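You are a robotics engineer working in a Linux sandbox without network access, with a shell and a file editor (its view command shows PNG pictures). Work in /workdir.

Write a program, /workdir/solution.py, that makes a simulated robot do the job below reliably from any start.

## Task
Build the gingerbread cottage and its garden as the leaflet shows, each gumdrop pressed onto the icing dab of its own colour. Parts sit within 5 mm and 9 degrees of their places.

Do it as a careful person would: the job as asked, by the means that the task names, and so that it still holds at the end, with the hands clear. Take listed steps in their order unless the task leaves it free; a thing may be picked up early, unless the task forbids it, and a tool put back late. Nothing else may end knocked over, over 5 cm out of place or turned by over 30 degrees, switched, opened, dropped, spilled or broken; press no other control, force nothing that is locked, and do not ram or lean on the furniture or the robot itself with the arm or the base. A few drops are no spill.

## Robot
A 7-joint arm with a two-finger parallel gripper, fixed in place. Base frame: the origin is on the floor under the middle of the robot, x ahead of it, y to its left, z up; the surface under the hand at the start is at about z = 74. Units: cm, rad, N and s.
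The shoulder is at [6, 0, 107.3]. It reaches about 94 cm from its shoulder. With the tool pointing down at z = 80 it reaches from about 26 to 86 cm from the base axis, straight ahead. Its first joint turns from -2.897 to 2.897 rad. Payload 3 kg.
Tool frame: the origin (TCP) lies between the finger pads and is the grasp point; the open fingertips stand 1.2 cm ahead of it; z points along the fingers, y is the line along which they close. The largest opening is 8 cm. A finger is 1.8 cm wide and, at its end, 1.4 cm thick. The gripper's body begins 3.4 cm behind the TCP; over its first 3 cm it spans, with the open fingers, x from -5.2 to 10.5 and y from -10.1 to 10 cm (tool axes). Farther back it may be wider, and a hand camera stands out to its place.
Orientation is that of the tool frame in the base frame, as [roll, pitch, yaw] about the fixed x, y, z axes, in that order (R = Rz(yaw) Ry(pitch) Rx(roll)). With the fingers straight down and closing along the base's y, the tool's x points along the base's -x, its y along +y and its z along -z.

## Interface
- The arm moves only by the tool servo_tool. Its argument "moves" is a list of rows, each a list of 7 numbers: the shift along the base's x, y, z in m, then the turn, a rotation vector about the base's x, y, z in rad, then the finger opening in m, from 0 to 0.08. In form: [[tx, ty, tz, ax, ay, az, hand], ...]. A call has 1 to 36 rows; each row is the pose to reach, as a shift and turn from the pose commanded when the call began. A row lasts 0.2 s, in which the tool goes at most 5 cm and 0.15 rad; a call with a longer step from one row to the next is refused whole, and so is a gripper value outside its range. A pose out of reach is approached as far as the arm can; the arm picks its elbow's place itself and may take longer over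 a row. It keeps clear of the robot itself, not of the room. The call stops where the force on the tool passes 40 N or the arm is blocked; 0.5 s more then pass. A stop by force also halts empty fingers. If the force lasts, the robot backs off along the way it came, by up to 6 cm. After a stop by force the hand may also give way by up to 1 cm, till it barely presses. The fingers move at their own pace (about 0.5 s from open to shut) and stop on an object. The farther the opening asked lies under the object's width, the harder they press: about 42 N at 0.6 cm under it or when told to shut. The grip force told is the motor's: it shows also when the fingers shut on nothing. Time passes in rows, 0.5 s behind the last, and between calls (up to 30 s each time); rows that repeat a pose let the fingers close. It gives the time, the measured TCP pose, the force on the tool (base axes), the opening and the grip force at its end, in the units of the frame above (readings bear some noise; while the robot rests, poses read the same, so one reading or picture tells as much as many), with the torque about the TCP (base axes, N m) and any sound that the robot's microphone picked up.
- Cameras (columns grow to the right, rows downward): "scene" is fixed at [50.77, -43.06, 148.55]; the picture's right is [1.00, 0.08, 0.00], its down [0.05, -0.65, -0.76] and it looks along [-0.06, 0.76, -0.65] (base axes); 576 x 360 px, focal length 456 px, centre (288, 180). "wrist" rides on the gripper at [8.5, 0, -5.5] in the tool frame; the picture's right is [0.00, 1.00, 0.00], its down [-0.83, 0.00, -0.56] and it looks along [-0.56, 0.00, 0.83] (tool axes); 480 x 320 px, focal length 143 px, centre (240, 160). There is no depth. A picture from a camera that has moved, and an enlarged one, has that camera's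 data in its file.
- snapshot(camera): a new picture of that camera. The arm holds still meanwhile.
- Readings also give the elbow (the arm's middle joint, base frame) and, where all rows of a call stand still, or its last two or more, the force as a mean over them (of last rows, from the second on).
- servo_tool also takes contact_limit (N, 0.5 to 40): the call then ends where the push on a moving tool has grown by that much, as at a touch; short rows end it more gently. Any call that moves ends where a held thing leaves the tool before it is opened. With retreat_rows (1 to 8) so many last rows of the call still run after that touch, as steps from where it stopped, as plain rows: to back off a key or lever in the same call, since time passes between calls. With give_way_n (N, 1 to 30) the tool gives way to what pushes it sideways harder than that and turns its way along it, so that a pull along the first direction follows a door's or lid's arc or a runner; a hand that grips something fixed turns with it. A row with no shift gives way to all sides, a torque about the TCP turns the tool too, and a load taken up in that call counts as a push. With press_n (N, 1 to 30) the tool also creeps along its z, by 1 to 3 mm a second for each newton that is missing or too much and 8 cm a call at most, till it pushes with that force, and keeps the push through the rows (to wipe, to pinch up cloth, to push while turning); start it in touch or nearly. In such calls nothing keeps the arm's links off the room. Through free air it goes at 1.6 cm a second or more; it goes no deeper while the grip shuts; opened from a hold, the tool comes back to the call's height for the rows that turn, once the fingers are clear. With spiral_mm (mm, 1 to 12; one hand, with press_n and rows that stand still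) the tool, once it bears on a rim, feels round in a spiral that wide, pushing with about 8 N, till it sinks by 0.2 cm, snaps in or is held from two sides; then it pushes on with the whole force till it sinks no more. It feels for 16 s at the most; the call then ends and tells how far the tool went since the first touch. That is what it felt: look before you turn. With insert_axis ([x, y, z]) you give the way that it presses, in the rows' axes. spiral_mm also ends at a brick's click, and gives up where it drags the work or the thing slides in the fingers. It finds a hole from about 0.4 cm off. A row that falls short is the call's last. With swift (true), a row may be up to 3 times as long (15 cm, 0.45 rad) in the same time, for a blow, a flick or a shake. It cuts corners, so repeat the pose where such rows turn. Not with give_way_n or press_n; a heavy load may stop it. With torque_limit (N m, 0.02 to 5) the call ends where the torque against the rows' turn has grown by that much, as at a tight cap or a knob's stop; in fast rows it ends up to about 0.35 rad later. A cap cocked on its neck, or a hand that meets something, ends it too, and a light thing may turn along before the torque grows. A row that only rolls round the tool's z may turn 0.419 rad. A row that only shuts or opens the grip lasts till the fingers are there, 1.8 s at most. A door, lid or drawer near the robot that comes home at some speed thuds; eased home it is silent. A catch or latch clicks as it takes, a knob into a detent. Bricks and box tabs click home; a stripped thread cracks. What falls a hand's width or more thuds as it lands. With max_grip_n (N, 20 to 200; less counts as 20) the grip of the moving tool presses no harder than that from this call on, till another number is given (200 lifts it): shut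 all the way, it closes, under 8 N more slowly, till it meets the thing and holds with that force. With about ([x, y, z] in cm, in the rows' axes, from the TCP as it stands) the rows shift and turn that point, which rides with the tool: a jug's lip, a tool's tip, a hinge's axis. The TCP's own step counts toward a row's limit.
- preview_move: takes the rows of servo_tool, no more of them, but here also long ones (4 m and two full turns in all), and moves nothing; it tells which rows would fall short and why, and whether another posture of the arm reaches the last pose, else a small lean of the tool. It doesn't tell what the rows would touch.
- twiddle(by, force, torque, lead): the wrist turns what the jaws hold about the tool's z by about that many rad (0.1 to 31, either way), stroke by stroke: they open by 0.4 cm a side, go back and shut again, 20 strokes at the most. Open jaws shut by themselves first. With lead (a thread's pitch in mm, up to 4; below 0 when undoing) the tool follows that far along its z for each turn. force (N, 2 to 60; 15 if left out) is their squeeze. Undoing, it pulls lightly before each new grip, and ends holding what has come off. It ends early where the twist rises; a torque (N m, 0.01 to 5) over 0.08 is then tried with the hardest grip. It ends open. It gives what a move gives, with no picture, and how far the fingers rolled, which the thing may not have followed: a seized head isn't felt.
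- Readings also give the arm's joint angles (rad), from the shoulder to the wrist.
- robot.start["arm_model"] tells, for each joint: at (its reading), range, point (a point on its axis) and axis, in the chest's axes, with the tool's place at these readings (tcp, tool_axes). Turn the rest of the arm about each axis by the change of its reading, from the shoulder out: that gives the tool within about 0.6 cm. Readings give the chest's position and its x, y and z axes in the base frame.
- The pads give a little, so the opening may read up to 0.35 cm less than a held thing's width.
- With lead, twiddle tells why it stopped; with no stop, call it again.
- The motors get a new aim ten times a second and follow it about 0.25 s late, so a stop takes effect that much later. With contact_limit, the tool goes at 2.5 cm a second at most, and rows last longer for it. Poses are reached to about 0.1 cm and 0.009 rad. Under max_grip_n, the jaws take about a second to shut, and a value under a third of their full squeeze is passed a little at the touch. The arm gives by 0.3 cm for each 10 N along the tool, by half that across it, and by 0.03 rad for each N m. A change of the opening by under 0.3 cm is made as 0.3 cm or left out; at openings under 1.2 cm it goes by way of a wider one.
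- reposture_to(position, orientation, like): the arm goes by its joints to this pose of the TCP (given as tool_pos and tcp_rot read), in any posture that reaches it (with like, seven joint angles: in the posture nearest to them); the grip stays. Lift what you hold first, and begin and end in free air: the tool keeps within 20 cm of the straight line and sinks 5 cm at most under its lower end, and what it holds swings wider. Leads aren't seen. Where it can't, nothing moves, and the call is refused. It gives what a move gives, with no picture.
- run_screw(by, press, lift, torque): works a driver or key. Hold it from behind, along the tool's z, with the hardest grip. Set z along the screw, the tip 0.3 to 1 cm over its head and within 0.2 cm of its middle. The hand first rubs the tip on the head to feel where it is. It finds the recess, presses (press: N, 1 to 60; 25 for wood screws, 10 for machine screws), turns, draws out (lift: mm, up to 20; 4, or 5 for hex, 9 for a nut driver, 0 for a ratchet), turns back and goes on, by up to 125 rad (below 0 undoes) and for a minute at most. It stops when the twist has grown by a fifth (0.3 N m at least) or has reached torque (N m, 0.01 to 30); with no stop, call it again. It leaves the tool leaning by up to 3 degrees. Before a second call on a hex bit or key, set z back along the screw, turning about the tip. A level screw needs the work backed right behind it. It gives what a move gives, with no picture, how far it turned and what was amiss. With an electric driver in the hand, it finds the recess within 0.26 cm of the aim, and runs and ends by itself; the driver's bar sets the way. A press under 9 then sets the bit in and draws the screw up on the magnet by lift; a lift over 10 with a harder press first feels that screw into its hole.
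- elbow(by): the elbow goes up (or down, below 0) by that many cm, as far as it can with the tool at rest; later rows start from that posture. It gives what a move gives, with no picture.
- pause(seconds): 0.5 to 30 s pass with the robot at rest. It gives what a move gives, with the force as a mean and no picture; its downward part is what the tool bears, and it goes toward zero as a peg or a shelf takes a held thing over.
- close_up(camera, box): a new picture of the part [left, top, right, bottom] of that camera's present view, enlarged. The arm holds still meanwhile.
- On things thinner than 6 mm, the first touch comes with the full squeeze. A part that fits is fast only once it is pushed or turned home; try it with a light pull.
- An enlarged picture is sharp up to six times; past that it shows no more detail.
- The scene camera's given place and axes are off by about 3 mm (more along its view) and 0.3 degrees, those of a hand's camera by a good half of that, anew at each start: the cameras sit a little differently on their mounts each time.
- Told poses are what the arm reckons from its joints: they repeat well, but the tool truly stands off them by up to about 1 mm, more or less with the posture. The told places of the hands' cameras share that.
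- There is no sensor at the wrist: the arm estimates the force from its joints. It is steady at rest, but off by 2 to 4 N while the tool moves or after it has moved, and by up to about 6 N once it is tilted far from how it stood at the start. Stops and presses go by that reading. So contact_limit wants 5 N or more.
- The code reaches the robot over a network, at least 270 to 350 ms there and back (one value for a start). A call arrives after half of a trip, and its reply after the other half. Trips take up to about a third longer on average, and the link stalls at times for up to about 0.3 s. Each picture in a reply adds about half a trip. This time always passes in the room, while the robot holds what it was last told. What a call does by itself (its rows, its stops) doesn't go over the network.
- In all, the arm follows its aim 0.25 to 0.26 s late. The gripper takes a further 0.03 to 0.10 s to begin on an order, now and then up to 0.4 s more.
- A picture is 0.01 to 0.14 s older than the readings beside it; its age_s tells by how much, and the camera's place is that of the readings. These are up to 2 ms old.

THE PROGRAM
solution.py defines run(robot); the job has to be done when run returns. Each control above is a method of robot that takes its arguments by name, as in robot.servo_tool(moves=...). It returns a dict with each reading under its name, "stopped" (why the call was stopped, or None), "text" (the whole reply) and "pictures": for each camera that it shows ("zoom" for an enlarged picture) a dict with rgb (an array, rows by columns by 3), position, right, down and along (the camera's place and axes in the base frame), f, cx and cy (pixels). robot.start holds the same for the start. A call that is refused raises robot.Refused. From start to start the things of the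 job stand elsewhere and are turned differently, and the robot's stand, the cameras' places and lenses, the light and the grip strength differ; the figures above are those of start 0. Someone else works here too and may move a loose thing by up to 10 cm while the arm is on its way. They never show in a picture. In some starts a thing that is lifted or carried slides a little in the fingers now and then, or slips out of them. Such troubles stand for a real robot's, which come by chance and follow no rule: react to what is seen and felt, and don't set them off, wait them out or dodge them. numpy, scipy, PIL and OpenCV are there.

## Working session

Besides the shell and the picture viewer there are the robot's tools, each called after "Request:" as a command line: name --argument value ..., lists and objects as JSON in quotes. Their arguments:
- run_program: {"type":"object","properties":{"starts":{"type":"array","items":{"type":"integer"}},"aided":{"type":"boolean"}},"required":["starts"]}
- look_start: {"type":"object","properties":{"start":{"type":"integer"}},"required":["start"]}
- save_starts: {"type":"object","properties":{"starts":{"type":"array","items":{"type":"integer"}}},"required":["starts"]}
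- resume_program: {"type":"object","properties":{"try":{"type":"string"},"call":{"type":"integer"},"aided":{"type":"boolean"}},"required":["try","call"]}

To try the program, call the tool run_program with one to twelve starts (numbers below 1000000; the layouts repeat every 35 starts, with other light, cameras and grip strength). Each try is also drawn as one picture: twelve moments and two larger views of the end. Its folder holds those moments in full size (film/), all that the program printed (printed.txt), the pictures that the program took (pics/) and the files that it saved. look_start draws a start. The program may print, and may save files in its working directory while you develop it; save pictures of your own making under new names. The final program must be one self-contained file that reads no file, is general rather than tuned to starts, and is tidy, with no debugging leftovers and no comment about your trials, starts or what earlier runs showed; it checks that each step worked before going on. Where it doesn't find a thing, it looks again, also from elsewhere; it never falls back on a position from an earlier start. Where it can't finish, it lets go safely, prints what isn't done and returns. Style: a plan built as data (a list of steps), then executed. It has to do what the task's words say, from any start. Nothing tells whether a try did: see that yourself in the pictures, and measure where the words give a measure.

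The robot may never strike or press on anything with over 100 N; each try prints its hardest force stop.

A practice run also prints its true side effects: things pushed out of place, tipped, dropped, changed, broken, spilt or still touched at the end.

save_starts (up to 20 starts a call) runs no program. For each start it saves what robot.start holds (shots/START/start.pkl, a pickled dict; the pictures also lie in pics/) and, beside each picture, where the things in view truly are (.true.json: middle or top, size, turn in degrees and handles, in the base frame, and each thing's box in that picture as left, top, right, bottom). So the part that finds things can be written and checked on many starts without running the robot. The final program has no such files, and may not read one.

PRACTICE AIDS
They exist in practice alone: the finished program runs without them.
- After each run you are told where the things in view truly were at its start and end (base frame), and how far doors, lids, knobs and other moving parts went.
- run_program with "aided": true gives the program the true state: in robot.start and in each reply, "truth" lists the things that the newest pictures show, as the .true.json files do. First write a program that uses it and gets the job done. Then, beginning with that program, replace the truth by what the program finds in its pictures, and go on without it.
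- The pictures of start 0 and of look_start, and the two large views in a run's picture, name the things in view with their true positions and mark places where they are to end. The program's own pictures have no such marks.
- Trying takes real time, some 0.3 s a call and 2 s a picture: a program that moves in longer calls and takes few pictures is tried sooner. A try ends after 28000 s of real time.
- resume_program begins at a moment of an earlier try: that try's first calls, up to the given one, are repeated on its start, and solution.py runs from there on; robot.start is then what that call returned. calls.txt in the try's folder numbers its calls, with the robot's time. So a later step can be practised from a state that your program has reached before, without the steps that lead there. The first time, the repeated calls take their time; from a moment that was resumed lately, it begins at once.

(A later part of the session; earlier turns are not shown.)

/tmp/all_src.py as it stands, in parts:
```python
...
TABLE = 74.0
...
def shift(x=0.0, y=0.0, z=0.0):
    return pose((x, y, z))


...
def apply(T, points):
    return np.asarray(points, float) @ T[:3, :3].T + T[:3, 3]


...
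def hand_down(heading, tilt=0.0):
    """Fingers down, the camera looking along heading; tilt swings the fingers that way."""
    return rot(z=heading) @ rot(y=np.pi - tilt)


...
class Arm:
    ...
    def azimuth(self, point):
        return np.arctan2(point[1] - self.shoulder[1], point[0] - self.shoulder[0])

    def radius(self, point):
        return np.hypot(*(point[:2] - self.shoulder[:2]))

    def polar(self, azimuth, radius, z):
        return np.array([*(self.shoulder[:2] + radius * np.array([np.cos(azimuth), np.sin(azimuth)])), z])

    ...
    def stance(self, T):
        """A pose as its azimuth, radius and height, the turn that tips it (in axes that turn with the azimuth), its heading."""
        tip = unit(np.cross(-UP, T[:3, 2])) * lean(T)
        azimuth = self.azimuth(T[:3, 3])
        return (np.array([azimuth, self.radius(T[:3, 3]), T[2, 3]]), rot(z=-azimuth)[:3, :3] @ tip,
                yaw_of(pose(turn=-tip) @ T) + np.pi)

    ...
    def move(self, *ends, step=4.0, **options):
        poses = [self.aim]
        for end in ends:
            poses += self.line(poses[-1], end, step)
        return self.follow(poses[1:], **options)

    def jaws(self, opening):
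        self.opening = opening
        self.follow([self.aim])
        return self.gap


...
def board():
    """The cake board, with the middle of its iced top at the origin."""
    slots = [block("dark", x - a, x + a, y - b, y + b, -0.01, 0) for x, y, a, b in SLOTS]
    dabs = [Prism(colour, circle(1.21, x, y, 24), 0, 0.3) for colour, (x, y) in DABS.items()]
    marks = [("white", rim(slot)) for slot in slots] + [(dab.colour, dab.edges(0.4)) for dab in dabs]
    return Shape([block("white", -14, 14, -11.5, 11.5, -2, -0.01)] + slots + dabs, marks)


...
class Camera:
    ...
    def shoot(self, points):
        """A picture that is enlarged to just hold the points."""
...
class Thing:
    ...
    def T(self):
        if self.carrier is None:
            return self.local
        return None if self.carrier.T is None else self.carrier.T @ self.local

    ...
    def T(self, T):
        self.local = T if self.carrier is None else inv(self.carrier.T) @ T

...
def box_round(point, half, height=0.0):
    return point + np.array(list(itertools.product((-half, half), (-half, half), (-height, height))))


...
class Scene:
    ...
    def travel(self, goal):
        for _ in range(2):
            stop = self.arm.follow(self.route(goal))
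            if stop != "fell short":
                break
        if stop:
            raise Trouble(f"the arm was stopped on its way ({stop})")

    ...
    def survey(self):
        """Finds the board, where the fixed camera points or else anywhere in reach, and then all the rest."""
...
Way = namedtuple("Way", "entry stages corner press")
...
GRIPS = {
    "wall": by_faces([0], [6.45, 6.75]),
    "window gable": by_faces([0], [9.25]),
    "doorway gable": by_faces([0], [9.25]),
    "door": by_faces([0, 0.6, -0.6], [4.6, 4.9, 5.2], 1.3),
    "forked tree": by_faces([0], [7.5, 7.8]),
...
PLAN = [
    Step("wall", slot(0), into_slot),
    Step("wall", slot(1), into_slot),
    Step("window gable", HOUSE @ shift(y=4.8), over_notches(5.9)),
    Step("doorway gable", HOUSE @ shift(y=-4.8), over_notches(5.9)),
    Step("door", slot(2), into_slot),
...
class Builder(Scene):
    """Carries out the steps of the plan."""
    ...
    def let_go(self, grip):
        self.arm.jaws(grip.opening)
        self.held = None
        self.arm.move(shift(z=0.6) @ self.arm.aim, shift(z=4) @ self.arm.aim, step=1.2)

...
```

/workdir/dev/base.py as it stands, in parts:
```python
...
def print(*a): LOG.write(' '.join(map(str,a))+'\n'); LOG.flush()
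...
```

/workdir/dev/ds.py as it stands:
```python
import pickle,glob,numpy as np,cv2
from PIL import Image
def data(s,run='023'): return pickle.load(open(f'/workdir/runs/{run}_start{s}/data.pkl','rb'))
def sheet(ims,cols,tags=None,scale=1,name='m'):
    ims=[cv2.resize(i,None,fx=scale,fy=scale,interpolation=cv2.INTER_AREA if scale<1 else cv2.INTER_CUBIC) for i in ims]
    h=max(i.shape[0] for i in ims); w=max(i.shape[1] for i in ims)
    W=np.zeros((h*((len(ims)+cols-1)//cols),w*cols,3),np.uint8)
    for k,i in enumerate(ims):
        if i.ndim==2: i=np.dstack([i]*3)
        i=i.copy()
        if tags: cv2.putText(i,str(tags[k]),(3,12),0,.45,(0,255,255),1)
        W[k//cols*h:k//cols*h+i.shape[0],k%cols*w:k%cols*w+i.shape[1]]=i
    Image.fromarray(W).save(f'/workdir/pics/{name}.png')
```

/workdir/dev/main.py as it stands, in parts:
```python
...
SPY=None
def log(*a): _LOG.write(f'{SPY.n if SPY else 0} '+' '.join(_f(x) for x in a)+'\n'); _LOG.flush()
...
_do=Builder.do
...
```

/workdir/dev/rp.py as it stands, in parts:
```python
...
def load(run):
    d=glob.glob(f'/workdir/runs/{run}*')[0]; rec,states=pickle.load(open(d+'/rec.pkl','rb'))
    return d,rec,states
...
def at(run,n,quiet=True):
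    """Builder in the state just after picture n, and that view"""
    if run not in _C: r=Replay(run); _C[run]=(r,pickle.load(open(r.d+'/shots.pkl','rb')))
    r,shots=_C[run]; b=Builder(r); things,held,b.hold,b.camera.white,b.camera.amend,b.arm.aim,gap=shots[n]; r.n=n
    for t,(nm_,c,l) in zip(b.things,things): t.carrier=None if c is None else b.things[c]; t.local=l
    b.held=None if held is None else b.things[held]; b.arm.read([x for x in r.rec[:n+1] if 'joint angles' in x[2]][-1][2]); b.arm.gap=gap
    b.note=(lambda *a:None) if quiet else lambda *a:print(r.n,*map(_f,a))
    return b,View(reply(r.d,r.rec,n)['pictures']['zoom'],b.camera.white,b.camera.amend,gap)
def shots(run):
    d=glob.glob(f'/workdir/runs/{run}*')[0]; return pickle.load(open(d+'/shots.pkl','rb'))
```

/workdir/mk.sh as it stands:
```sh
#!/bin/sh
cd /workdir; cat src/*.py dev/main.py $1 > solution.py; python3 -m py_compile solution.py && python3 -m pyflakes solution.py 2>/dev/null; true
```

View /workdir/start0/pics/000_scene.png

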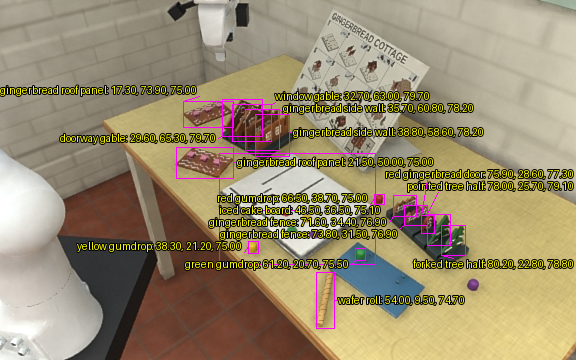

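```bash
cd /workdir; ls runs | tail -12; ls runs/028*; python3 dev/sum.py 028; cat dev/lib.py
```

```text
024_start38
025_start60
026_start38
026_start61
027_start38
027_start50
027_start61
027_start68
028_start38
028_start50
028_start61
028_start68
runs/028_start38:
calls.txt
film
film.png
log.txt
pics
printed.txt
rec.pkl
shots.pkl
solution.py

runs/028_start50:
calls.txt
film
film.png
log.txt
pics
printed.txt
rec.pkl
shots.pkl
solution.py

runs/028_start61:
calls.txt
film
film.png
log.txt
pics
printed.txt
rec.pkl
shots.pkl
solution.py

runs/028_start68:
calls.txt
film
film.png
log.txt
pics
printed.txt
rec.pkl
shots.pkl
solution.py
028_start38: |17 wall ess |41 wall ess |65 wind es |87 door es |109 door e<127 STOP>Sese<141 STOP>Sess |154 roof es |174 roof es |194 wafe <199 the wafer has been moved>es |219 fork ess |243 poin Be<259 STOP>BSe<265 STOP>BS |269 fenc <279 STOP><279 the fence has slipped out of the fingers>~eB~s~eesBe<314 STOP>B~Ses~s~eess |340 fenc ess |365 red es |389 yell es |413 gree <421 STOP><422 the fingers met something beside the green gumdrop>es(0.5 0.4 0.0 0.2 r0.01) |447 purp es(0.5 0.5 -0.0 0.2 r0.02) END 470
028_start50: |17 wall ess |42 wall ess |65 wind es |85 door es |105 door ess |129 roof es |149 roof es |170 wafe es |189 fork ess |212 poin eBs |233 fenc eBsBs |258 fenc ess |282 red es |304 yell es(0.9 0.3 0.0 -0.1 r0.01) |329 gree es(0.6 0.4 0.0 0.1 r0.02) |353 purp es(0.5 0.4 0.1 0.2 r0.01) END 375
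028_start61: |17 wall ess |41 wall ess |64 wind es |84 door es |104 door ess |129 roof es |151 roof es |171 wafe es |190 fork ess |214 poin es |235 fenc es~ses<263 STOP>~S~ee~see<285 STOP>BSe<292 STOP>BSBes~eBes<312 STOP>B~SBesBe<326 STOP>S<328 STOP>BSBeBs<337 STOP>BS EXC <run_path>.Trouble: the fence doesn't go into its place END 339
028_start68: |17 wall ess |41 wall ess |65 wind es |86 door es |108 door es~s(0.7 -0.0 0.0 -0.0 r0.01) |132 roof ~es |152 roof es |172 wafe es(1.0 0.3 0.1 -0.1 r0.01) |191 fork ess |216 poin es |236 fenc ess |259 fenc ess |284 red ~e~ee<306 STOP>S EXC <run_path>.Trouble: the red gumdrop couldn't be pressed on END 312
import glob,sys
sys.path.insert(0,'/workdir/dev')
_src=''.join(open(f).read() for f in sorted(glob.glob('/workdir/src/*.py')))
open('/tmp/all_src.py','w').write(_src)
exec(compile(_src,'/tmp/all_src.py','exec'))
from ds import *
np.set_printoptions(precision=3,suppress=True,linewidth=170)
MOUNT0=np.eye(4); MOUNT0[:3,:3]=Rotation.from_matrix(np.array([[0,1,0],[-.827,0,-.5622],[-.5622,0,.827]]).T).as_matrix(); MOUNT0[:3,3]=[8.5,0,-5.5]
STARTS=[38,48,60,63,67,49]
WHITE={38:[212,203,188],48:[195,189,184],60:[181,186,187],63:[215,212,204],67:[198,206,205],49:[200,197,191]}
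def V(d,s,amend=np.eye(4)): return View(d['pic'],np.array(WHITE[s],float),amend,d['gap'])
def overlay(v,items,k=2):
    im=cv2.resize(np.clip(v.rgb*200,0,255).astype(np.uint8),None,fx=k,fy=k,interpolation=cv2.INTER_CUBIC)
    for shape,T,*bl in items:
        sg=trace(v,shape,T,.1,bl[0] if bl else ())
        if not sg: continue
        g,w=misfit(v,sg,T,.03); uv=(v.project(apply(T,sg['points']))+.5)*k-.5
        for p,gg,ww,o in zip(uv,g,w,sg['outline']):
            cv2.circle(im,(int(round(p[0]*4)),int(round(p[1]*4))),4,((0,255,0) if o else (0,255,255)) if abs(gg)<3.5 and ww>.01 else (255,0,255) if o else (0,0,255),-1,shift=2)
    return im
def tpose(t,name=None):
    z=t['foot_top_z'][0] if 'board' not in t['name'] else 76
    return shift(*t['centre'][:2],z)@rot(z=np.radians(t['yaw']+90*('wafer' in t['name'])))
NAMES={'gingerbread side wall':'wall','window gable':'window gable','doorway gable':'doorway gable','gingerbread fence':'fence','red gingerbread door':'door','pointed tree half':'pointed tree','forked tree half':'forked tree','gingerbread roof panel':'roof','wafer roll':'wafer','iced cake board':'board'}
def nm(t): return NAMES.get(t['name'],t['name'])
```

View /workdir/runs/028_start50/film.png

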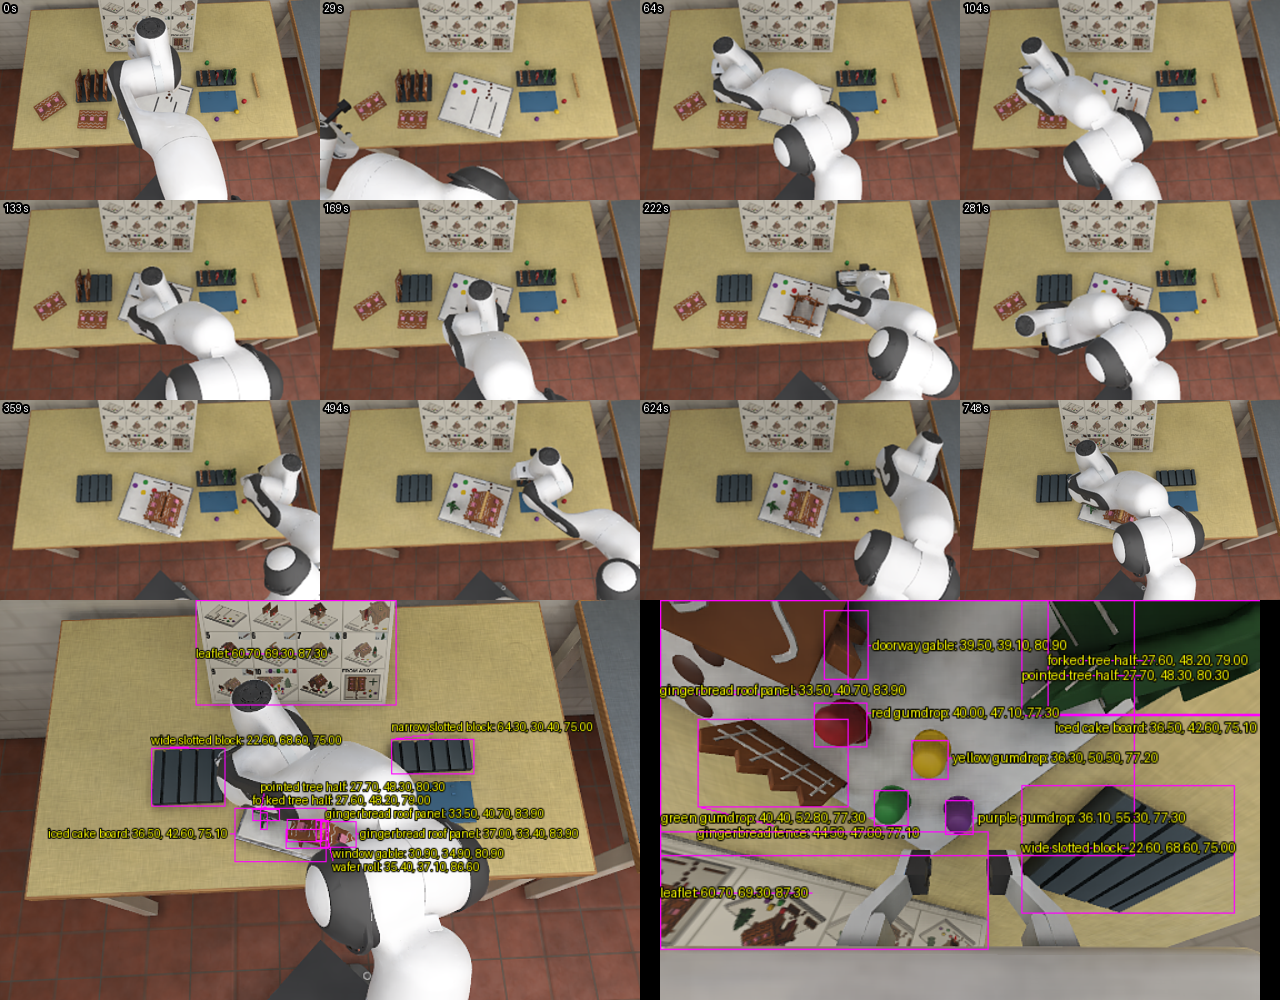

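```bash
cd /workdir; for s in 38 50 61 68; do echo == $s; grep -n "choose" runs/028_start$s/log.txt | cut -c1-110; done; sed -n '/STEP fence/,$p' runs/028_start61/log.txt | head -70 | cut -c1-170
```

```text
== 38
16:19 choose wall 0.336 [0.0 -0.0 7.05] 0.0 1.0
34:43 choose wall 0.699 [0.0 -0.0 7.05] 0.0 1.0
52:67 choose window gable 0.0 [0.0 -0.0 9.55] 0.0 1.0
67:89 choose doorway gable 0.0 [0.0 -0.0 9.55] 0.0 1.0
82:111 choose door 1.424 [0.804 -0.0 4.82] 0.75 0.732
120:156 choose roof 0.237 [-0.103 0.0 2.132] 0.35 0.939
136:176 choose roof 0.24 [-0.103 0.0 2.132] 0.35 0.939
152:196 choose wafer 0.008 [0.0 -0.0 1.6] 0.0 1.0
157:201 choose wafer 0.0 [0.0 -0.0 1.6] 0.0 1.0
173:221 choose forked tree 0.719 [0.169 -0.0 7.748] 0.6 0.825
191:245 choose pointed tree 0.531 [0.089 -0.0 8.487] 0.3 0.955
214:271 choose fence 0.18 [2.745 -0.0 3.897] 0.15 0.989
221:281 choose fence 1.18 [2.745 -0.0 3.897] 0.15 0.989
279:343 choose fence 0.18 [-2.745 0.0 3.897] 0.15 0.989
297:367 choose red gumdrop 0.842 [-0.13 0.0 1.92] 0.45 0.9
316:391 choose yellow gumdrop 0.114 [0.045 -0.0 1.947] 0.15 0.989
335:415 choose green gumdrop 0.0 [0.0 -0.0 1.72] 0.0 1.0
342:424 choose green gumdrop 0.0 [0.0 -0.0 1.72] 0.0 1.0
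363:449 choose purple gumdrop 0.0 [0.0 -0.0 1.72] 0.0 1.0
== 50
16:19 choose wall 0.335 [0.0 -0.0 7.05] 0.0 1.0
34:44 choose wall 0.7 [0.0 -0.0 7.05] 0.0 1.0
52:67 choose window gable 0.0 [0.0 -0.0 9.55] 0.0 1.0
67:87 choose doorway gable 0.0 [0.0 -0.0 9.55] 0.0 1.0
82:107 choose door 1.447 [0.804 -0.0 5.12] 0.75 0.732
100:131 choose roof 0.249 [0.103 -0.0 2.132] 0.35 0.939
116:151 choose roof 0.25 [-0.103 0.0 2.132] 0.35 0.939
132:172 choose wafer 0.045 [0.045 -0.0 1.597] 0.15 0.989
148:191 choose forked tree 0.5 [-0.0 0.0 7.8] 0.0 -1.0
166:214 choose pointed tree 0.12 [0.0 -0.0 8.5] 0.0 1.0
181:235 choose fence 0.18 [-2.745 0.0 3.897] 0.15 0.989
199:260 choose fence 0.18 [-2.745 0.0 3.897] 0.15 0.989
217:284 choose red gumdrop 0.849 [-0.13 0.0 1.92] 0.45 0.9
234:306 choose yellow gumdrop 0.049 [0.045 -0.0 1.717] 0.15 0.989
254:331 choose green gumdrop 0.0 [0.0 -0.0 1.72] 0.0 1.0
273:355 choose purple gumdrop 0.0 [0.0 -0.0 1.72] 0.0 1.0
== 61
16:19 choose wall 0.336 [0.0 -0.0 7.05] 0.0 1.0
34:43 choose wall 0.697 [0.0 -0.0 7.05] 0.0 1.0
52:66 choose window gable 0.0 [0.0 -0.0 9.55] 0.0 1.0
67:86 choose doorway gable 0.0 [0.0 -0.0 9.55] 0.0 1.0
82:106 choose door 1.445 [0.804 -0.0 5.12] 0.75 0.732
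100:132 choose roof 0.24 [-0.103 0.0 2.132] 0.35 0.939
116:153 choose roof 0.241 [-0.103 0.0 2.132] 0.35 0.939
132:173 choose wafer 0.0 [0.0 -0.0 1.6] 0.0 1.0
148:192 choose forked tree 0.18 [0.089 -0.0 7.787] 0.3 0.955
166:216 choose pointed tree 0.12 [0.0 -0.0 8.5] 0.0 1.0
181:237 choose fence 0.18 [2.745 -0.0 3.897] 0.15 0.989
== 68
16:19 choose wall 0.336 [0.0 -0.0 7.05] 0.0 1.0
34:43 choose wall 0.7 [0.0 -0.0 7.05] 0.0 1.0
52:67 choose window gable 0.0 [0.0 -0.0 9.55] 0.0 1.0
67:88 choose doorway gable 0.0 [0.0 -0.0 9.55] 0.0 1.0
82:110 choose door 1.933 [0.689 0.0 5.487] 0.3 -0.955
101:134 choose roof 0.243 [0.103 -0.0 2.132] 0.35 0.939
118:154 choose roof 0.235 [0.103 -0.0 2.132] 0.35 0.939
134:174 choose wafer 0.0 [0.0 -0.0 1.6] 0.0 1.0
150:193 choose forked tree 0.181 [0.089 -0.0 7.787] 0.3 0.955
168:218 choose pointed tree 0.12 [0.0 -0.0 8.5] 0.0 1.0
183:238 choose fence 0.18 [-2.745 0.0 3.897] 0.15 0.989
201:261 choose fence 0.18 [-2.745 0.0 3.897] 0.15 0.989
219:286 choose red gumdrop 0.85 [-0.13 0.0 1.92] 0.45 0.9
235 === STEP fence clock 447.1
237 spot small rack 0.741 [0.0 0.0 -0.032]
237 refit small rack 0.946 [-0.013 -0.019 0.032] [-0.0 0.0 0.005]
237 choose fence 0.18 [2.745 -0.0 3.897] 0.15 0.989
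241 refit fence 0.932 [-0.017 -0.008 -0.005] [0.003 -0.0 -0.001]
244 gripped 0.59 5.5
247 refit board 1.0 [0.244 0.078 -0.152] [0.0 0.0 -0.012]
247 sight True 0.889 [-0.115 -0.008 0.052] [0.001 0.003 -0.001] 0.131
251 refit board 0.75 [0.074 0.025 0.031] [-0.0 0.0 0.002]
251 sight True 0.87 [-0.045 -0.004 -0.033] [0.002 -0.002 -0.002] 0.071
251 entry 0 [0.151 0.032 0.06] 0.177
253 refit board 0.75 [0.024 -0.004 0.012] [-0.0 0.0 -0.001]
253 sight True 0.795 [-0.07 -0.007 -0.075] [0.002 -0.004 -0.002] 0.134
253 stage None 0.09 [0.052 -0.049 0.002] [-0.3 0.5 1.7]
255 refit board 0.685 [0.059 0.04 0.004] [0.0 0.0 0.003]
255 sight True 0.618 [-0.035 0.01 -0.013] [-0.002 -0.001 0.002] 0.047
255 slid 0.886 [-0.026 0.014 -0.367] [-0.001 -0.104 -0.0]
255 stage None 1.13 [-0.198 0.011 0.806] [-1.7 -0.7 5.4]
260 refit board 0.747 [-0.095 -0.097 -0.016] [0.0 0.0 -0.006]
260 sight True 0.943 [0.081 -0.004 -0.043] [0.001 -0.002 -0.0] 0.097
260 entry 0 [-0.087 -0.018 -0.069] 0.115
262 refit board 0.828 [0.016 0.04 0.017] [0.0 0.0 0.001]
262 sight True 0.864 [0.008 -0.004 0.0] [0.001 0.0 -0.0] 0.012
262 stage None 0.063 [-0.021 -0.024 -0.039] [0.8 -0.3 0.6]
263 STOP stopped in row 9: the force on the tool changed by as much as was asked; the commanded pose now lies [0.0, 0.3, 1.1]
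264 refit board 0.593 [-0.061 0.119 0.002] [-0.0 -0.0 0.003]
264 sight True 0.738 [-0.022 -0.006 -0.016] [-0.0 -0.001 0.001] 0.037
264 slid 0.882 [-0.051 -0.003 0.055] [-0.0 -0.384 -0.001]
264 stage stopped in row 9: the force on the tool changed by as much as was asked; the commanded pose now lies on the row's line, as far along as the tool got 2.87 [-1.27
269 refit board 0.771 [-0.066 -0.095 0.002] [0.0 0.0 -0.0]
269 sight True 0.71 [0.054 -0.008 0.015] [0.002 0.001 -0.0] 0.063
269 slid 0.873 [0.391 -0.02 0.159] [0.001 0.087 -0.001]
269 entry 0.04 [0.767 -0.073 -0.27] 0.938
273 refit board 0.815 [-0.07 0.003 0.041] [-0.0 0.0 -0.0]
273 sight True 0.889 [-0.006 0.009 0.017] [-0.0 0.0 -0.001] 0.028
273 entry 0.04 [-0.096 -0.049 0.015] 0.128
275 refit board 0.778 [-0.011 0.006 0.059] [-0.0 0.0 0.001]
275 sight True 0.714 [0.019 0.009 0.008] [0.0 0.001 -0.001] 0.029
275 slid 1.0 [-0.078 0.014 0.028] [0.0 -0.237 -0.001]
275 stage None 1.609 [-0.916 -0.038 0.658] [-1.5 -2.7 4.1]
280 refit board 0.878 [-0.191 0.016 -0.01] [-0.0 -0.0 0.001]
280 sight True 0.769 [0.088 -0.009 0.023] [0.001 0.003 -0.001] 0.103
280 entry -0.04 [0.001 0.029 0.302] 0.348
284 refit board 0.915 [-0.165 0.139 -0.046] [-0.0 -0.0 0.009]
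284 sight True 0.769 [0.067 -0.004 0.007] [0.002 0.003 -0.0] 0.078
284 entry -0.04 [-0.115 0.055 0.033] 0.144
285 STOP stopped in row 3: the force on the tool changed by as much as was asked; the commanded pose now lies [-1.0, -1.8, 3.2]
286 refit board 0.167 [0.0 0.02 -0.0] [0.0 -0.0 -0.001]
286 sight False 0.824 [-0.033 0.001 -0.021] [-0.0 0.001 -0.0] 0.04
286 stage stopped in row 3: the force on the tool changed by as much as was asked; the commanded pose now lies on the row's line, as far along as the tool got 0.543 [-0.2
291 refit board 0.878 [-0.156 -0.029 -0.006] [0.0 -0.0 -0.003]
291 sight True 0.769 [0.115 -0.009 0.04] [0.001 0.003 0.0] 0.132
291 entry 0.02 [-0.066 -0.018 -0.022] 0.105
292 STOP stopped in row 3: the force on the tool changed by as much as was asked; the commanded pose now lies [0.0, 0.5, 1.4]
293 refit board 0.333 [-0.039 -0.04 -0.003] [0.0 -0.0 0.0]
293 sight False 0.842 [0.026 -0.01 0.015] [0.001 0.001 -0.0] 0.036
293 stage stopped in row 3: the force on the tool changed by as much as was asked; the commanded pose now lies on the row's line, as far along as the tool got 0.435 [-0.2
298 refit board 0.4 [-0.051 -0.024 0.002] [0.0 -0.0 -0.002]
298 sight False 0.8 [0.13 -0.007 0.036] [0.001 0.003 -0.001] 0.148
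298 entry -0.02 [0.143 0.012 0.059] 0.158
300 refit board 0.69 [-0.16 0.018 -0.024] [-0.0 -0.0 0.003]
300 sight True 1.0 [0.033 -0.008 0.017] [-0.0 0.001 0.0] 0.04
300 stage None 0.342 [-0.297 -0.002 0.143] [-2.5 -0.7 6.9]
305 refit board 0.667 [0.052 -0.048 0.005] [-0.0 0.0 0.003]
305 sight True 1.0 [0.369 -0.007 0.137] [-0.0 0.009 0.001] 0.429
305 slid 1.0 [0.257 -0.008 0.09] [-0.0 0.044 0.0]
305 entry 0.08 [0.473 -0.069 -0.172] 0.575
309 refit board 0.0 [0.0 -0.001 -0.0] [0.0 -0.0 0.0]
309 sight False 1.0 [0.006 0.0 -0.011] [0.001 -0.001 -0.0] 0.018
309 entry 0.08 [0.034 -0.034 -0.012] 0.062
```

```bash
cd /workdir/dev; python3 v1.py 028_start61 241-276
```

```text
(no output)
```

View /workdir/pics/m.png

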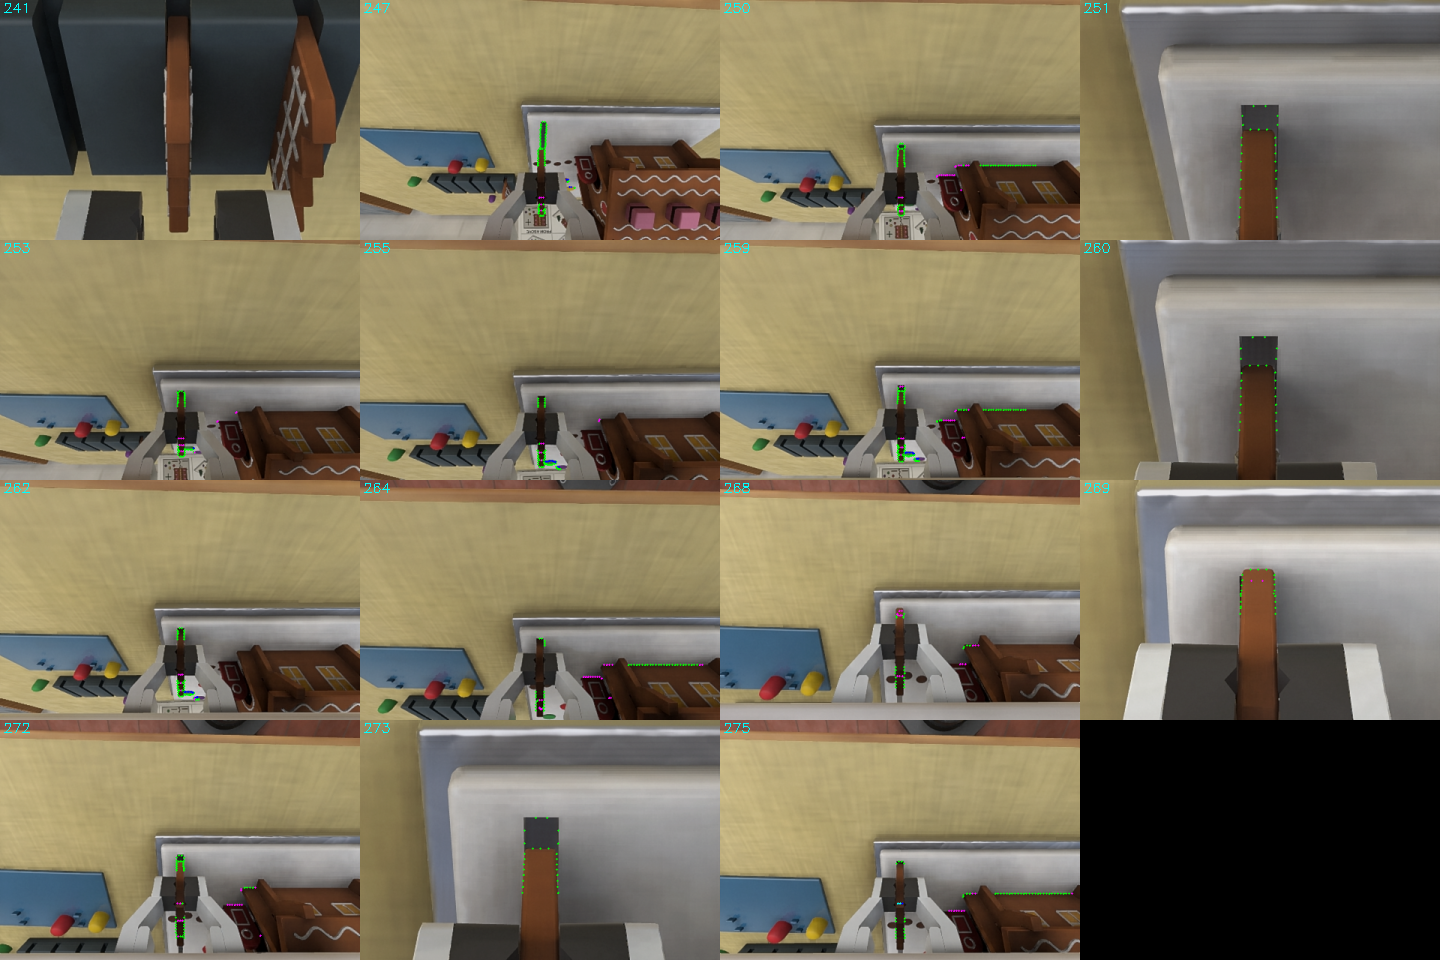

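```bash
cd /workdir; python3 - <<'E'
import json,glob
f=glob.glob('shots/3/pics/*scene*.true.json')[0]
d=json.load(open(f))
L=d if isinstance(d,list) else d.get('things',d)
for t in L:
    if 'board' in t['name'] or 'block' in t['name'] or 'fence' in t['name']: print(t)
E
sed -n '/STEP pointed/,/STEP fence/p' runs/028_start38/log.txt | cut -c1-190; grep -h "slid" runs/028_start68/log.txt;  sed -n '/STEP red/,$p' runs/028_start68/log.txt | cut -c1-190 | head -40; ls pics | head -50
```

```text
{'name': 'iced cake board', 'centre': [48.3, 31.2, 75.1], 'size': [29.0, 24.0, 2.2], 'yaw': 54.0, 'tilt': 0, 'foot_top_z': [74.0, 76.2], 'box': [261, 148, 388, 285]}
{'name': 'gingerbread fence', 'centre': [75.1, 26.8, 76.9], 'size': [6.0, 0.6, 4.2], 'yaw': 68.0, 'tilt': 0, 'foot_top_z': [74.8, 79.0], 'box': [393, 129, 410, 153]}
{'name': 'gingerbread fence', 'centre': [78.5, 25.4, 76.9], 'size': [6.0, 0.6, 4.2], 'yaw': 68.0, 'tilt': 0, 'foot_top_z': [74.8, 79.0], 'box': [404, 122, 421, 146]}
243 === STEP pointed tree clock 464.7
245 spot small rack 0.69 [0.0 0.0 -0.016]
245 refit small rack 0.952 [0.027 -0.091 0.021] [-0.0 0.0 0.001]
245 choose pointed tree 0.531 [0.089 -0.0 8.487] 0.3 0.955
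249 refit pointed tree 0.92 [0.146 0.039 -0.006] [0.002 0.0 -0.007]
252 gripped 0.59 7.2
255 refit board 0.846 [0.007 0.019 0.018] [-0.0 -0.0 0.0]
255 sight True 0.89 [-0.013 -0.006 0.007] [0.006 -0.0 -0.001] 0.061
258 refit board 0.431 [0.018 0.026 0.003] [-0.0 0.0 -0.005]
258 sight False 0.881 [-0.012 -0.012 0.008] [0.004 -0.0 0.0] 0.047
258 entry 0 [0.038 0.049 -0.002] 0.064
259 STOP stopped in row 22: the force on the tool changed by as much as was asked; the commanded pose now lie [-1.1, 0.2, 1.1]
260 refit board 0.386 [0.012 0.017 0.009] [0.0 -0.0 -0.009]
260 sight False 0.902 [0.076 0.002 0.015] [0.001 0.001 -0.0] 0.089
260 stage stopped in row 22: the force on the tool changed by as much as was asked; the commanded pose now lies on the row's line, as far along as the tool got 0.463 [0.122 0.107 0.426] [-1.
264 refit board 1.0 [-0.012 -0.013 -0.005] [-0.0 0.0 -0.001]
264 sight True 0.937 [0.046 -0.01 0.016] [0.005 0.0 -0.0] 0.072
264 entry 0 [-0.1 0.037 0.082] 0.137
265 STOP stopped in row 22: the force on the tool changed by as much as was asked; the commanded pose now lie [-2.1, 0.2, 2.4]
266 refit board 0.373 [0.021 0.014 0.039] [0.0 -0.0 -0.003]
266 sight False 0.902 [0.04 0.001 0.013] [-0.0 0.0 0.0] 0.047
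266 stage stopped in row 22: the force on the tool changed by as much as was asked; the commanded pose now lies on the row's line, as far along as the tool got 0.312 [0.092 0.087 0.273] [-2.
269 inspect 0.938 [-0.096 0.073 -0.002] [0.005 0.004 -0.01]
269 === STEP fence clock 517.8
129 slid 0.0 [0.0 0.0 0.0] [0.0 0.0 0.0]
144 slid 0.941 [0.112 -0.001 0.336] [-0.002 0.013 0.0]
299 slid 0.913 [0.679 0.003 -0.568] [0.0 0.302 0.0]
302 slid 0.95 [-0.527 -0.01 0.086] [0.0 -0.308 -0.0]
284 === STEP red gumdrop clock 562.2
286 spot red gumdrop 0.795 [0.1 -0.2 0.0]
286 refit red gumdrop 1.0 [-0.026 0.048 -0.014] [0.0 0.0 -0.0]
286 choose red gumdrop 0.85 [-0.13 0.0 1.92] 0.45 0.9
290 refit red gumdrop 1.0 [0.003 0.028 0.023] [0.0 0.0 -0.0]
290 refit red gumdrop 1.0 [-0.004 -0.006 -0.009] [0.0 0.0 -0.0]
293 gripped 1.96 7.5
296 refit board 1.0 [-0.029 0.004 -0.012] [0.0 0.0 0.004]
296 sight True 0.808 [-0.018 -0.001 -0.007] [0.0 -0.0 -0.0] 0.019
299 refit board 0.986 [0.004 -0.015 0.024] [-0.0 -0.0 0.001]
299 sight True 0.727 [-0.04 -0.001 -0.003] [-0.0 -0.0 -0.0] 0.041
299 slid 0.913 [0.679 0.003 -0.568] [0.0 0.302 0.0]
299 entry 0 [0.94 0.01 0.957] 1.541
302 refit board 0.962 [-0.023 0.011 0.013] [-0.0 -0.0 0.001]
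302 sight True 0.682 [-0.062 -0.001 -0.038] [0.0 0.0 -0.0] 0.073
302 slid 0.95 [-0.527 -0.01 0.086] [0.0 -0.308 -0.0]
302 entry 0 [-0.928 -0.066 -0.335] 1.166
305 refit board 0.986 [-0.015 0.006 0.011] [-0.0 0.0 -0.001]
305 sight True 0.818 [0.009 0.002 0.038] [-0.0 -0.0 -0.0] 0.039
305 entry 0 [0.05 -0.056 -0.069] 0.105
306 STOP stopped in row 4: the force on the tool changed by as much as was asked; the commanded pose now lies [0.3, -1.5, 1.1]
307 refit board 0.932 [-0.016 -0.028 0.005] [-0.0 0.0 -0.002]
307 sight True 0.952 [0.025 0.003 0.053] [-0.0 -0.0 -0.0] 0.059
307 stage stopped in row 4: the force on the tool changed by as much as was asked; the commanded pose now lies on the row's line, as far along as the tool got 0.371 [0.109 -0.013 0.348] [0.3
308 press 0.3 [0.2 -2.0 7.9]
309 press 0.45 [0.3 -2.4 9.8]
310 press 0.6 [-1.3 -3.3 9.3]
311 press 0.75 [-0.3 -1.3 8.3]
312 press 0.9 [0.3 -1.5 9.1]
312 EXC Traceback (most recent call last):
  File "solution.py", line 1193, in run
    try: _run(SPY)
         ~~~~^^^^^
  File "solution.py", line 1156, in run
    builder.do(step)
    ~~~~~~~~~~^^^^^^
  File "solution.py", line 1186, in _do2
    return _do(self,step)
  File "solution.py", line 1147, in do
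    self.press(way.press)
m.png
m0.png
m1.png
m2.png
o18.png
o46.png
o74.png
```

```bash
cd /workdir; ls runs | head -30 | tr '\n' ' '; ls runs/001*/pics runs/002*/pics | head -40; cd dev; python3 v1.py 028_start68 290-312 
```

```text
003_start3 004_start3 005_start20 006_start20 007_start20 008_start20 009_start20 010_start20 011_start20 011_start26 011_start27 012_start20 013_start1 013_start20 013_start55 014_start20 014_start55 015_start20 016_start20 016_start55 016_start90 017_start1 017_start16 017_start19 017_start26 017_start27 017_start7 018_start20 019_start1 019_start19 ls: cannot access 'runs/001*/pics': No such file or directory
ls: cannot access 'runs/002*/pics': No such file or directory
```

View /workdir/pics/m.png

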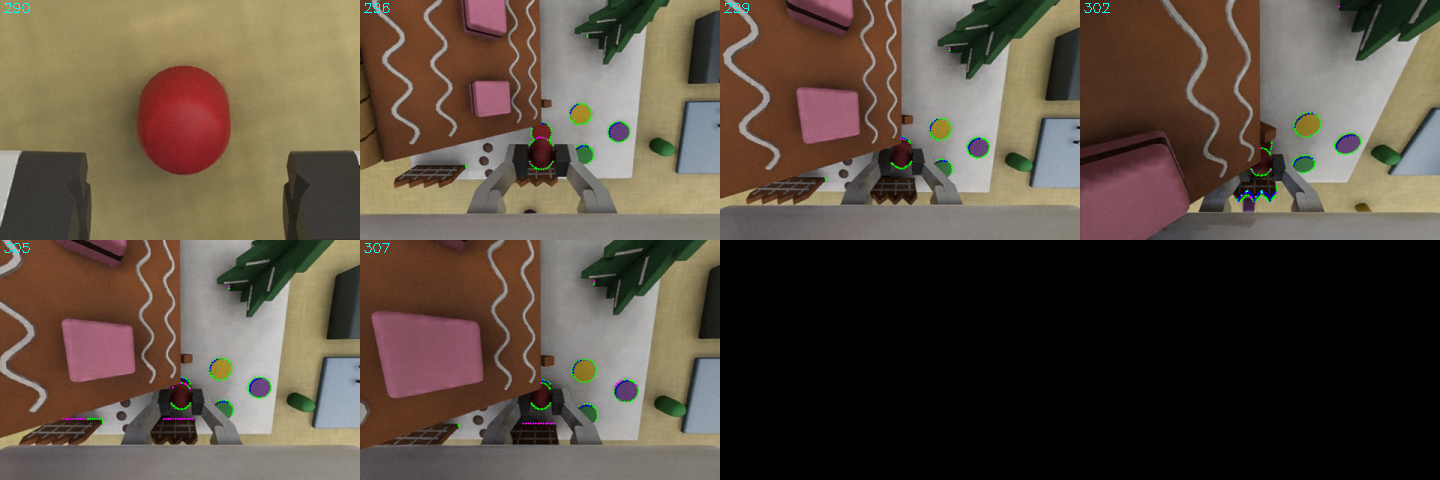

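```bash
cd /workdir; cat > dev/x_press.py <<'E'

def _run(robot):
    b=Builder(robot); b.survey(); arm=b.arm
    L=b.leaflet.T@b.leaflet.shape.prisms[0].frame
    az=arm.azimuth(b.board.T[:3,3])
    b.travel(shift(*arm.polar(az, arm.radius(b.board.T[:3,3]) - 5, TABLE + 30)) @ hand_down(az, 0.1))
    for x0,x1,y0,y1 in((-21,21,0,29.7),(-21,0,0,10),(0,21,0,10)):
        b.camera.shoot(apply(L,[[x0,y0,0],[x1,y0,0],[x0,y1,0],[x1,y1,0]]))
    def truth(name):
        b.camera.shoot(box_round(b.board.T[:3,3],20))
        log('TRUTH',[(t['name'][:6],t['centre'],t['tilt']) for t in SPY.now if name in t['name'] or 'board' in t['name']])
    for step,F in zip(PLAN[12:],(3,12,22,35)):
        step=step._replace(way=lambda s: Way(shift(z=1.2), [[shift(z=.1)]], None, 0))
        _do(b,step); truth(step.part)
        th=next(t for t in b.things if t.name==step.part)
        top=shift(*th.T[:3,3])@shift(z=1.95+1.2); R=hand_down(arm.stance(arm.aim)[2])
        arm.move(shift(z=2)@top@R); arm.jaws(0); arm.move(shift(z=.3)@top@R,shift(z=.3)@top@R); f0=arm.force[2]
        for d in np.arange(0,1.6,.12):
            arm.move(shift(z=-d)@top@R,shift(z=-d)@top@R); log('p',d,arm.tool[2,3],arm.force)
            if arm.force[2]-f0>F: break
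        robot.pause(seconds=2)
        arm.move(shift(z=3)@top@R); truth(step.part)
        arm.jaws(3.2); g=shift(*th.T[:3,3])@shift(z=1.72)@R
        arm.move(g,step=1); arm.jaws(1.75); log('g',arm.gap,arm.force)
        for d in (.1,.2,.3,.45,.6): arm.move(shift(z=d)@g,shift(z=d)@g); log('pull',d,arm.tool[2,3],arm.force,arm.gap)
        truth(step.part)
        arm.move(g,step=.3); b.let_go(GRIPS[step.part])
E
./mk.sh dev/x_press.py
```

```text
(no output)
```

Request:
run_program --starts '[50]' --aided true

```text
start 50: the program ran to its end; ended at 345 s after 217 calls; force stops 4, the hardest at 55 N; side effects: none; picture: runs/029_start50/film.png
truly, at the start (base frame, cm): iced cake board middle [36.5, 42.6, 75.1], turned 116.0 degrees; gingerbread side wall middle [24.0, 67.2, 78.2], turned 45.0 degrees; doorway gable middle [18.6, 72.6, 79.7], turned 45.0 degrees; gingerbread roof panel middle [12.0, 58.5, 75.0], turned 41.0 degrees; gingerbread fence middle [59.3, 35.5, 76.9], turned 45.0 degrees; gingerbread side wall middle [26.7, 64.6, 78.2], turned 45.0 degrees; window gable middle [21.3, 69.9, 79.7], turned 45.0 degrees; gingerbread roof panel middle [3.3, 77.4, 75.0], turned -100.0 degrees; gingerbread fence middle [61.8, 33.0, 76.9], turned 45.0 degrees; forked tree half middle [69.4, 25.3, 78.8], turned 45.0 degrees; pointed tree half middle [66.9, 27.9, 79.1], turned 45.0 degrees; red gingerbread door middle [64.3, 30.4, 77.3], turned 45.0 degrees; wafer roll middle [74.2, 14.5, 74.7], turned -41.0 degrees; red gumdrop middle [64.2, 13.8, 75.0], turned 164.0 degrees; yellow gumdrop middle [57.7, 13.2, 75.3], turned -112.0 degrees; green gumdrop middle [67.8, 38.5, 75.0], turned -53.0 degrees
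truly, at the end (base frame, cm): iced cake board middle [36.5, 42.7, 75.1], turned 116.0 degrees; gingerbread side wall middle [24.0, 67.2, 78.2], turned 45.0 degrees; doorway gable middle [18.6, 72.6, 79.7], turned 45.0 degrees; gingerbread roof panel middle [12.0, 58.5, 75.0], turned 41.0 degrees; gingerbread fence middle [59.3, 35.5, 76.9], turned 45.0 degrees; gingerbread side wall middle [26.7, 64.6, 78.2], turned 45.0 degrees; window gable middle [21.3, 69.9, 79.7], turned 45.0 degrees; gingerbread roof panel middle [3.3, 77.4, 75.0], turned -100.0 degrees; gingerbread fence middle [61.8, 33.0, 76.9], turned 45.0 degrees; forked tree half middle [69.4, 25.3, 78.8], turned 45.0 degrees; pointed tree half middle [66.9, 27.9, 79.1], turned 45.0 degrees; red gingerbread door middle [64.3, 30.4, 77.3], turned 45.0 degrees; wafer roll middle [74.2, 14.5, 74.7], turned -41.0 degrees; red gumdrop middle [40.1, 47.2, 77.3], turned 116.0 degrees; yellow gumdrop middle [36.1, 50.3, 77.2], turned 147.0 degrees; green gumdrop middle [40.4, 52.9, 77.3], turned -132.0 degrees
```

```bash
cd /workdir; grep -E "TRUTH| p | pull| g |STOP|SOUND|EXC|trouble|STEP" runs/029_start50/log.txt | cut -c1-150; cd dev; python3 - <<'E'
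from rp import *
S=sorted(shots('029')); print(S[:12])
ims=[np.clip(at('029',n)[1].rgb*200,0,255).astype(np.uint8) for n in S[8:11]]
sheet(ims,2,S[8:11],1.5)
E
```

```text
41 TRUTH [('iced c', [36.5, 42.6, 75.1], 0), ('red gu', [40.1, 47.1, 77.3], 0)]
45 p 0.0 79.56 [0.2 -0.6 1.5]
46 p 0.12 79.5 [-0.2 -1.0 3.1]
47 p 0.24 79.5 [-0.7 -1.3 5.6]
50 TRUTH [('iced c', [36.5, 42.6, 75.1], 0), ('red gu', [40.1, 47.1, 77.3], 0)]
53 g 1.94 [-0.4 -1.7 1.2]
54 pull 0.1 78.18 [-0.8 -1.1 0.7] 1.94
55 pull 0.2 78.28 [-0.7 -1.3 -0.4] 1.94
56 pull 0.3 78.36 [-0.5 -1.8 -0.5] 1.94
57 pull 0.45 78.58 [0.3 -1.2 -0.5] 1.94
58 pull 0.6 78.66 [0.5 -1.4 -0.2] 1.94
59 TRUTH [('iced c', [36.5, 42.6, 75.1], 0), ('red gu', [40.0, 47.1, 77.9], 0)]
82 TRUTH [('iced c', [36.5, 42.6, 75.1], 0), ('yellow', [35.9, 50.1, 77.2], 0)]
86 p 0.0 79.5 [-1.0 -1.9 1.0]
87 p 0.12 79.43 [-0.5 -1.9 0.7]
88 p 0.24 79.38 [-0.3 -2.3 1.9]
89 p 0.36 79.38 [-1.1 -3.3 5.3]
90 p 0.48 79.38 [-1.2 -4.5 7.2]
91 p 0.6 79.38 [-2.1 -5.2 9.7]
92 SOUND heard: snap
92 p 0.72 79.38 [-0.8 -5.6 11.3]
93 p 0.84 79.38 [1.7 -5.3 15.0]
96 TRUTH [('iced c', [36.5, 42.6, 75.1], 0), ('yellow', [36.1, 50.2, 77.2], 0)]
99 g 1.93 [-1.8 -1.3 1.2]
100 pull 0.1 78.01 [-1.4 -0.4 -2.8] 1.93
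101 pull 0.2 78.07 [-1.6 -1.5 -4.3] 1.93
102 pull 0.3 78.18 [-1.6 -1.4 -4.8] 1.93
103 pull 0.45 78.37 [-1.2 -2.5 -6.8] 1.93
104 pull 0.6 78.55 [-1.5 -2.8 -7.6] 1.93
105 TRUTH [('iced c', [36.5, 42.6, 75.4], 1), ('yellow', [36.1, 50.1, 77.7], 1)]
113 trouble the green gumdrop has been moved
133 TRUTH [('iced c', [36.5, 42.6, 75.1], 0), ('green ', [40.5, 52.8, 77.3], 0)]
137 p 0.0 79.55 [-0.6 -0.8 1.6]
138 p 0.12 79.52 [-0.7 -1.0 2.7]
139 p 0.24 79.51 [-0.9 -1.7 5.8]
140 p 0.36 79.5 [-1.6 -2.2 7.8]
141 p 0.48 79.49 [-1.0 -1.7 9.3]
142 p 0.6 79.49 [-2.0 -1.5 11.1]
143 p 0.72 79.48 [-1.8 -2.6 13.2]
144 p 0.84 79.48 [-2.8 -2.6 15.1]
145 SOUND heard: snap
145 p 0.96 79.38 [-3.0 -5.1 15.1]
146 p 1.08 79.38 [-5.1 -7.8 19.5]
147 p 1.2 79.38 [-5.5 -8.4 21.7]
148 STOP stopped in row 2: the force on the tool passed its limit at 48 N (the readings are from after the st [-3.1, -3.3, 6.8]
148 p 1.32 79.39 [-3.1 -3.3 6.8]
149 STOP stopped in row 2: the force on the tool passed its limit at 40 N (the readings are from after the st [-3.6, -4.8, 7.5]
149 p 1.44 79.39 [-3.6 -4.8 7.5]
150 p 1.56 79.38 [-9.3 -8.8 33.4]
153 TRUTH [('iced c', [36.5, 42.6, 75.1], 0), ('green ', [40.5, 52.9, 77.2], 0)]
156 g 1.94 [-1.1 -1.5 1.1]
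157 pull 0.1 78.09 [-0.9 -1.0 -0.4] 1.94
158 pull 0.2 78.09 [-1.2 -0.9 -2.9] 1.94
159 pull 0.3 78.19 [-1.7 -1.8 -4.4] 1.93
160 SOUND heard: pop
160 pull 0.45 78.64 [-0.3 -2.0 -1.1] 1.93
161 pull 0.6 78.68 [-0.3 -2.4 -1.0] 1.93
162 TRUTH [('iced c', [36.5, 42.6, 75.1], 0), ('green ', [40.4, 52.8, 77.8], 1)]
185 TRUTH [('iced c', [36.5, 42.6, 75.1], 0)]
189 p 0.0 79.55 [-1.0 -2.1 2.2]
190 p 0.12 79.51 [-1.4 -2.2 3.2]
191 p 0.24 79.5 [-1.7 -2.7 5.9]
192 p 0.36 79.48 [-2.7 -2.5 7.5]
193 p 0.48 79.47 [-1.6 -2.8 9.2]
194 p 0.6 79.47 [-1.7 -3.6 11.2]
195 p 0.72 79.46 [-3.2 -3.5 14.7]
196 SOUND heard: snap
196 p 0.84 79.36 [-3.0 -6.2 15.2]
197 p 0.96 79.35 [-4.6 -8.3 18.6]
198 p 1.08 79.35 [-4.9 -8.9 20.4]
199 p 1.2 79.35 [-5.5 -9.9 22.7]
200 STOP stopped in row 2: the force on the tool passed its limit at 51 N (the readings are from after the st [-3.0, -4.4, 4.9]
200 p 1.32 79.37 [-3.0 -4.4 4.9]
201 p 1.44 79.36 [-7.8 -16.0 31.9]
202 STOP stopped in row 2: the force on the tool passed its limit at 55 N (the readings are from after the st [-3.1, -4.9, 8.8]
202 p 1.56 79.38 [-3.1 -4.9 8.8]
205 TRUTH [('iced c', [36.5, 42.7, 75.1], 0)]
208 g 1.93 [-2.4 -2.9 1.5]
209 pull 0.1 78.12 [-2.3 -2.0 -1.6] 1.93
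210 pull 0.2 78.22 [-2.1 -2.9 -3.5] 1.93
211 pull 0.3 78.29 [-1.9 -3.6 -6.4] 1.93
212 pull 0.45 78.47 [-1.4 -3.9 -7.2] 1.93
213 pull 0.6 78.65 [-1.4 -3.8 -7.6] 1.93
214 TRUTH [('iced c', [36.5, 42.6, 75.4], 1)]
[3, 5, 7, 9, 11, 13, 15, 17, 19, 20, 21, 23]
```

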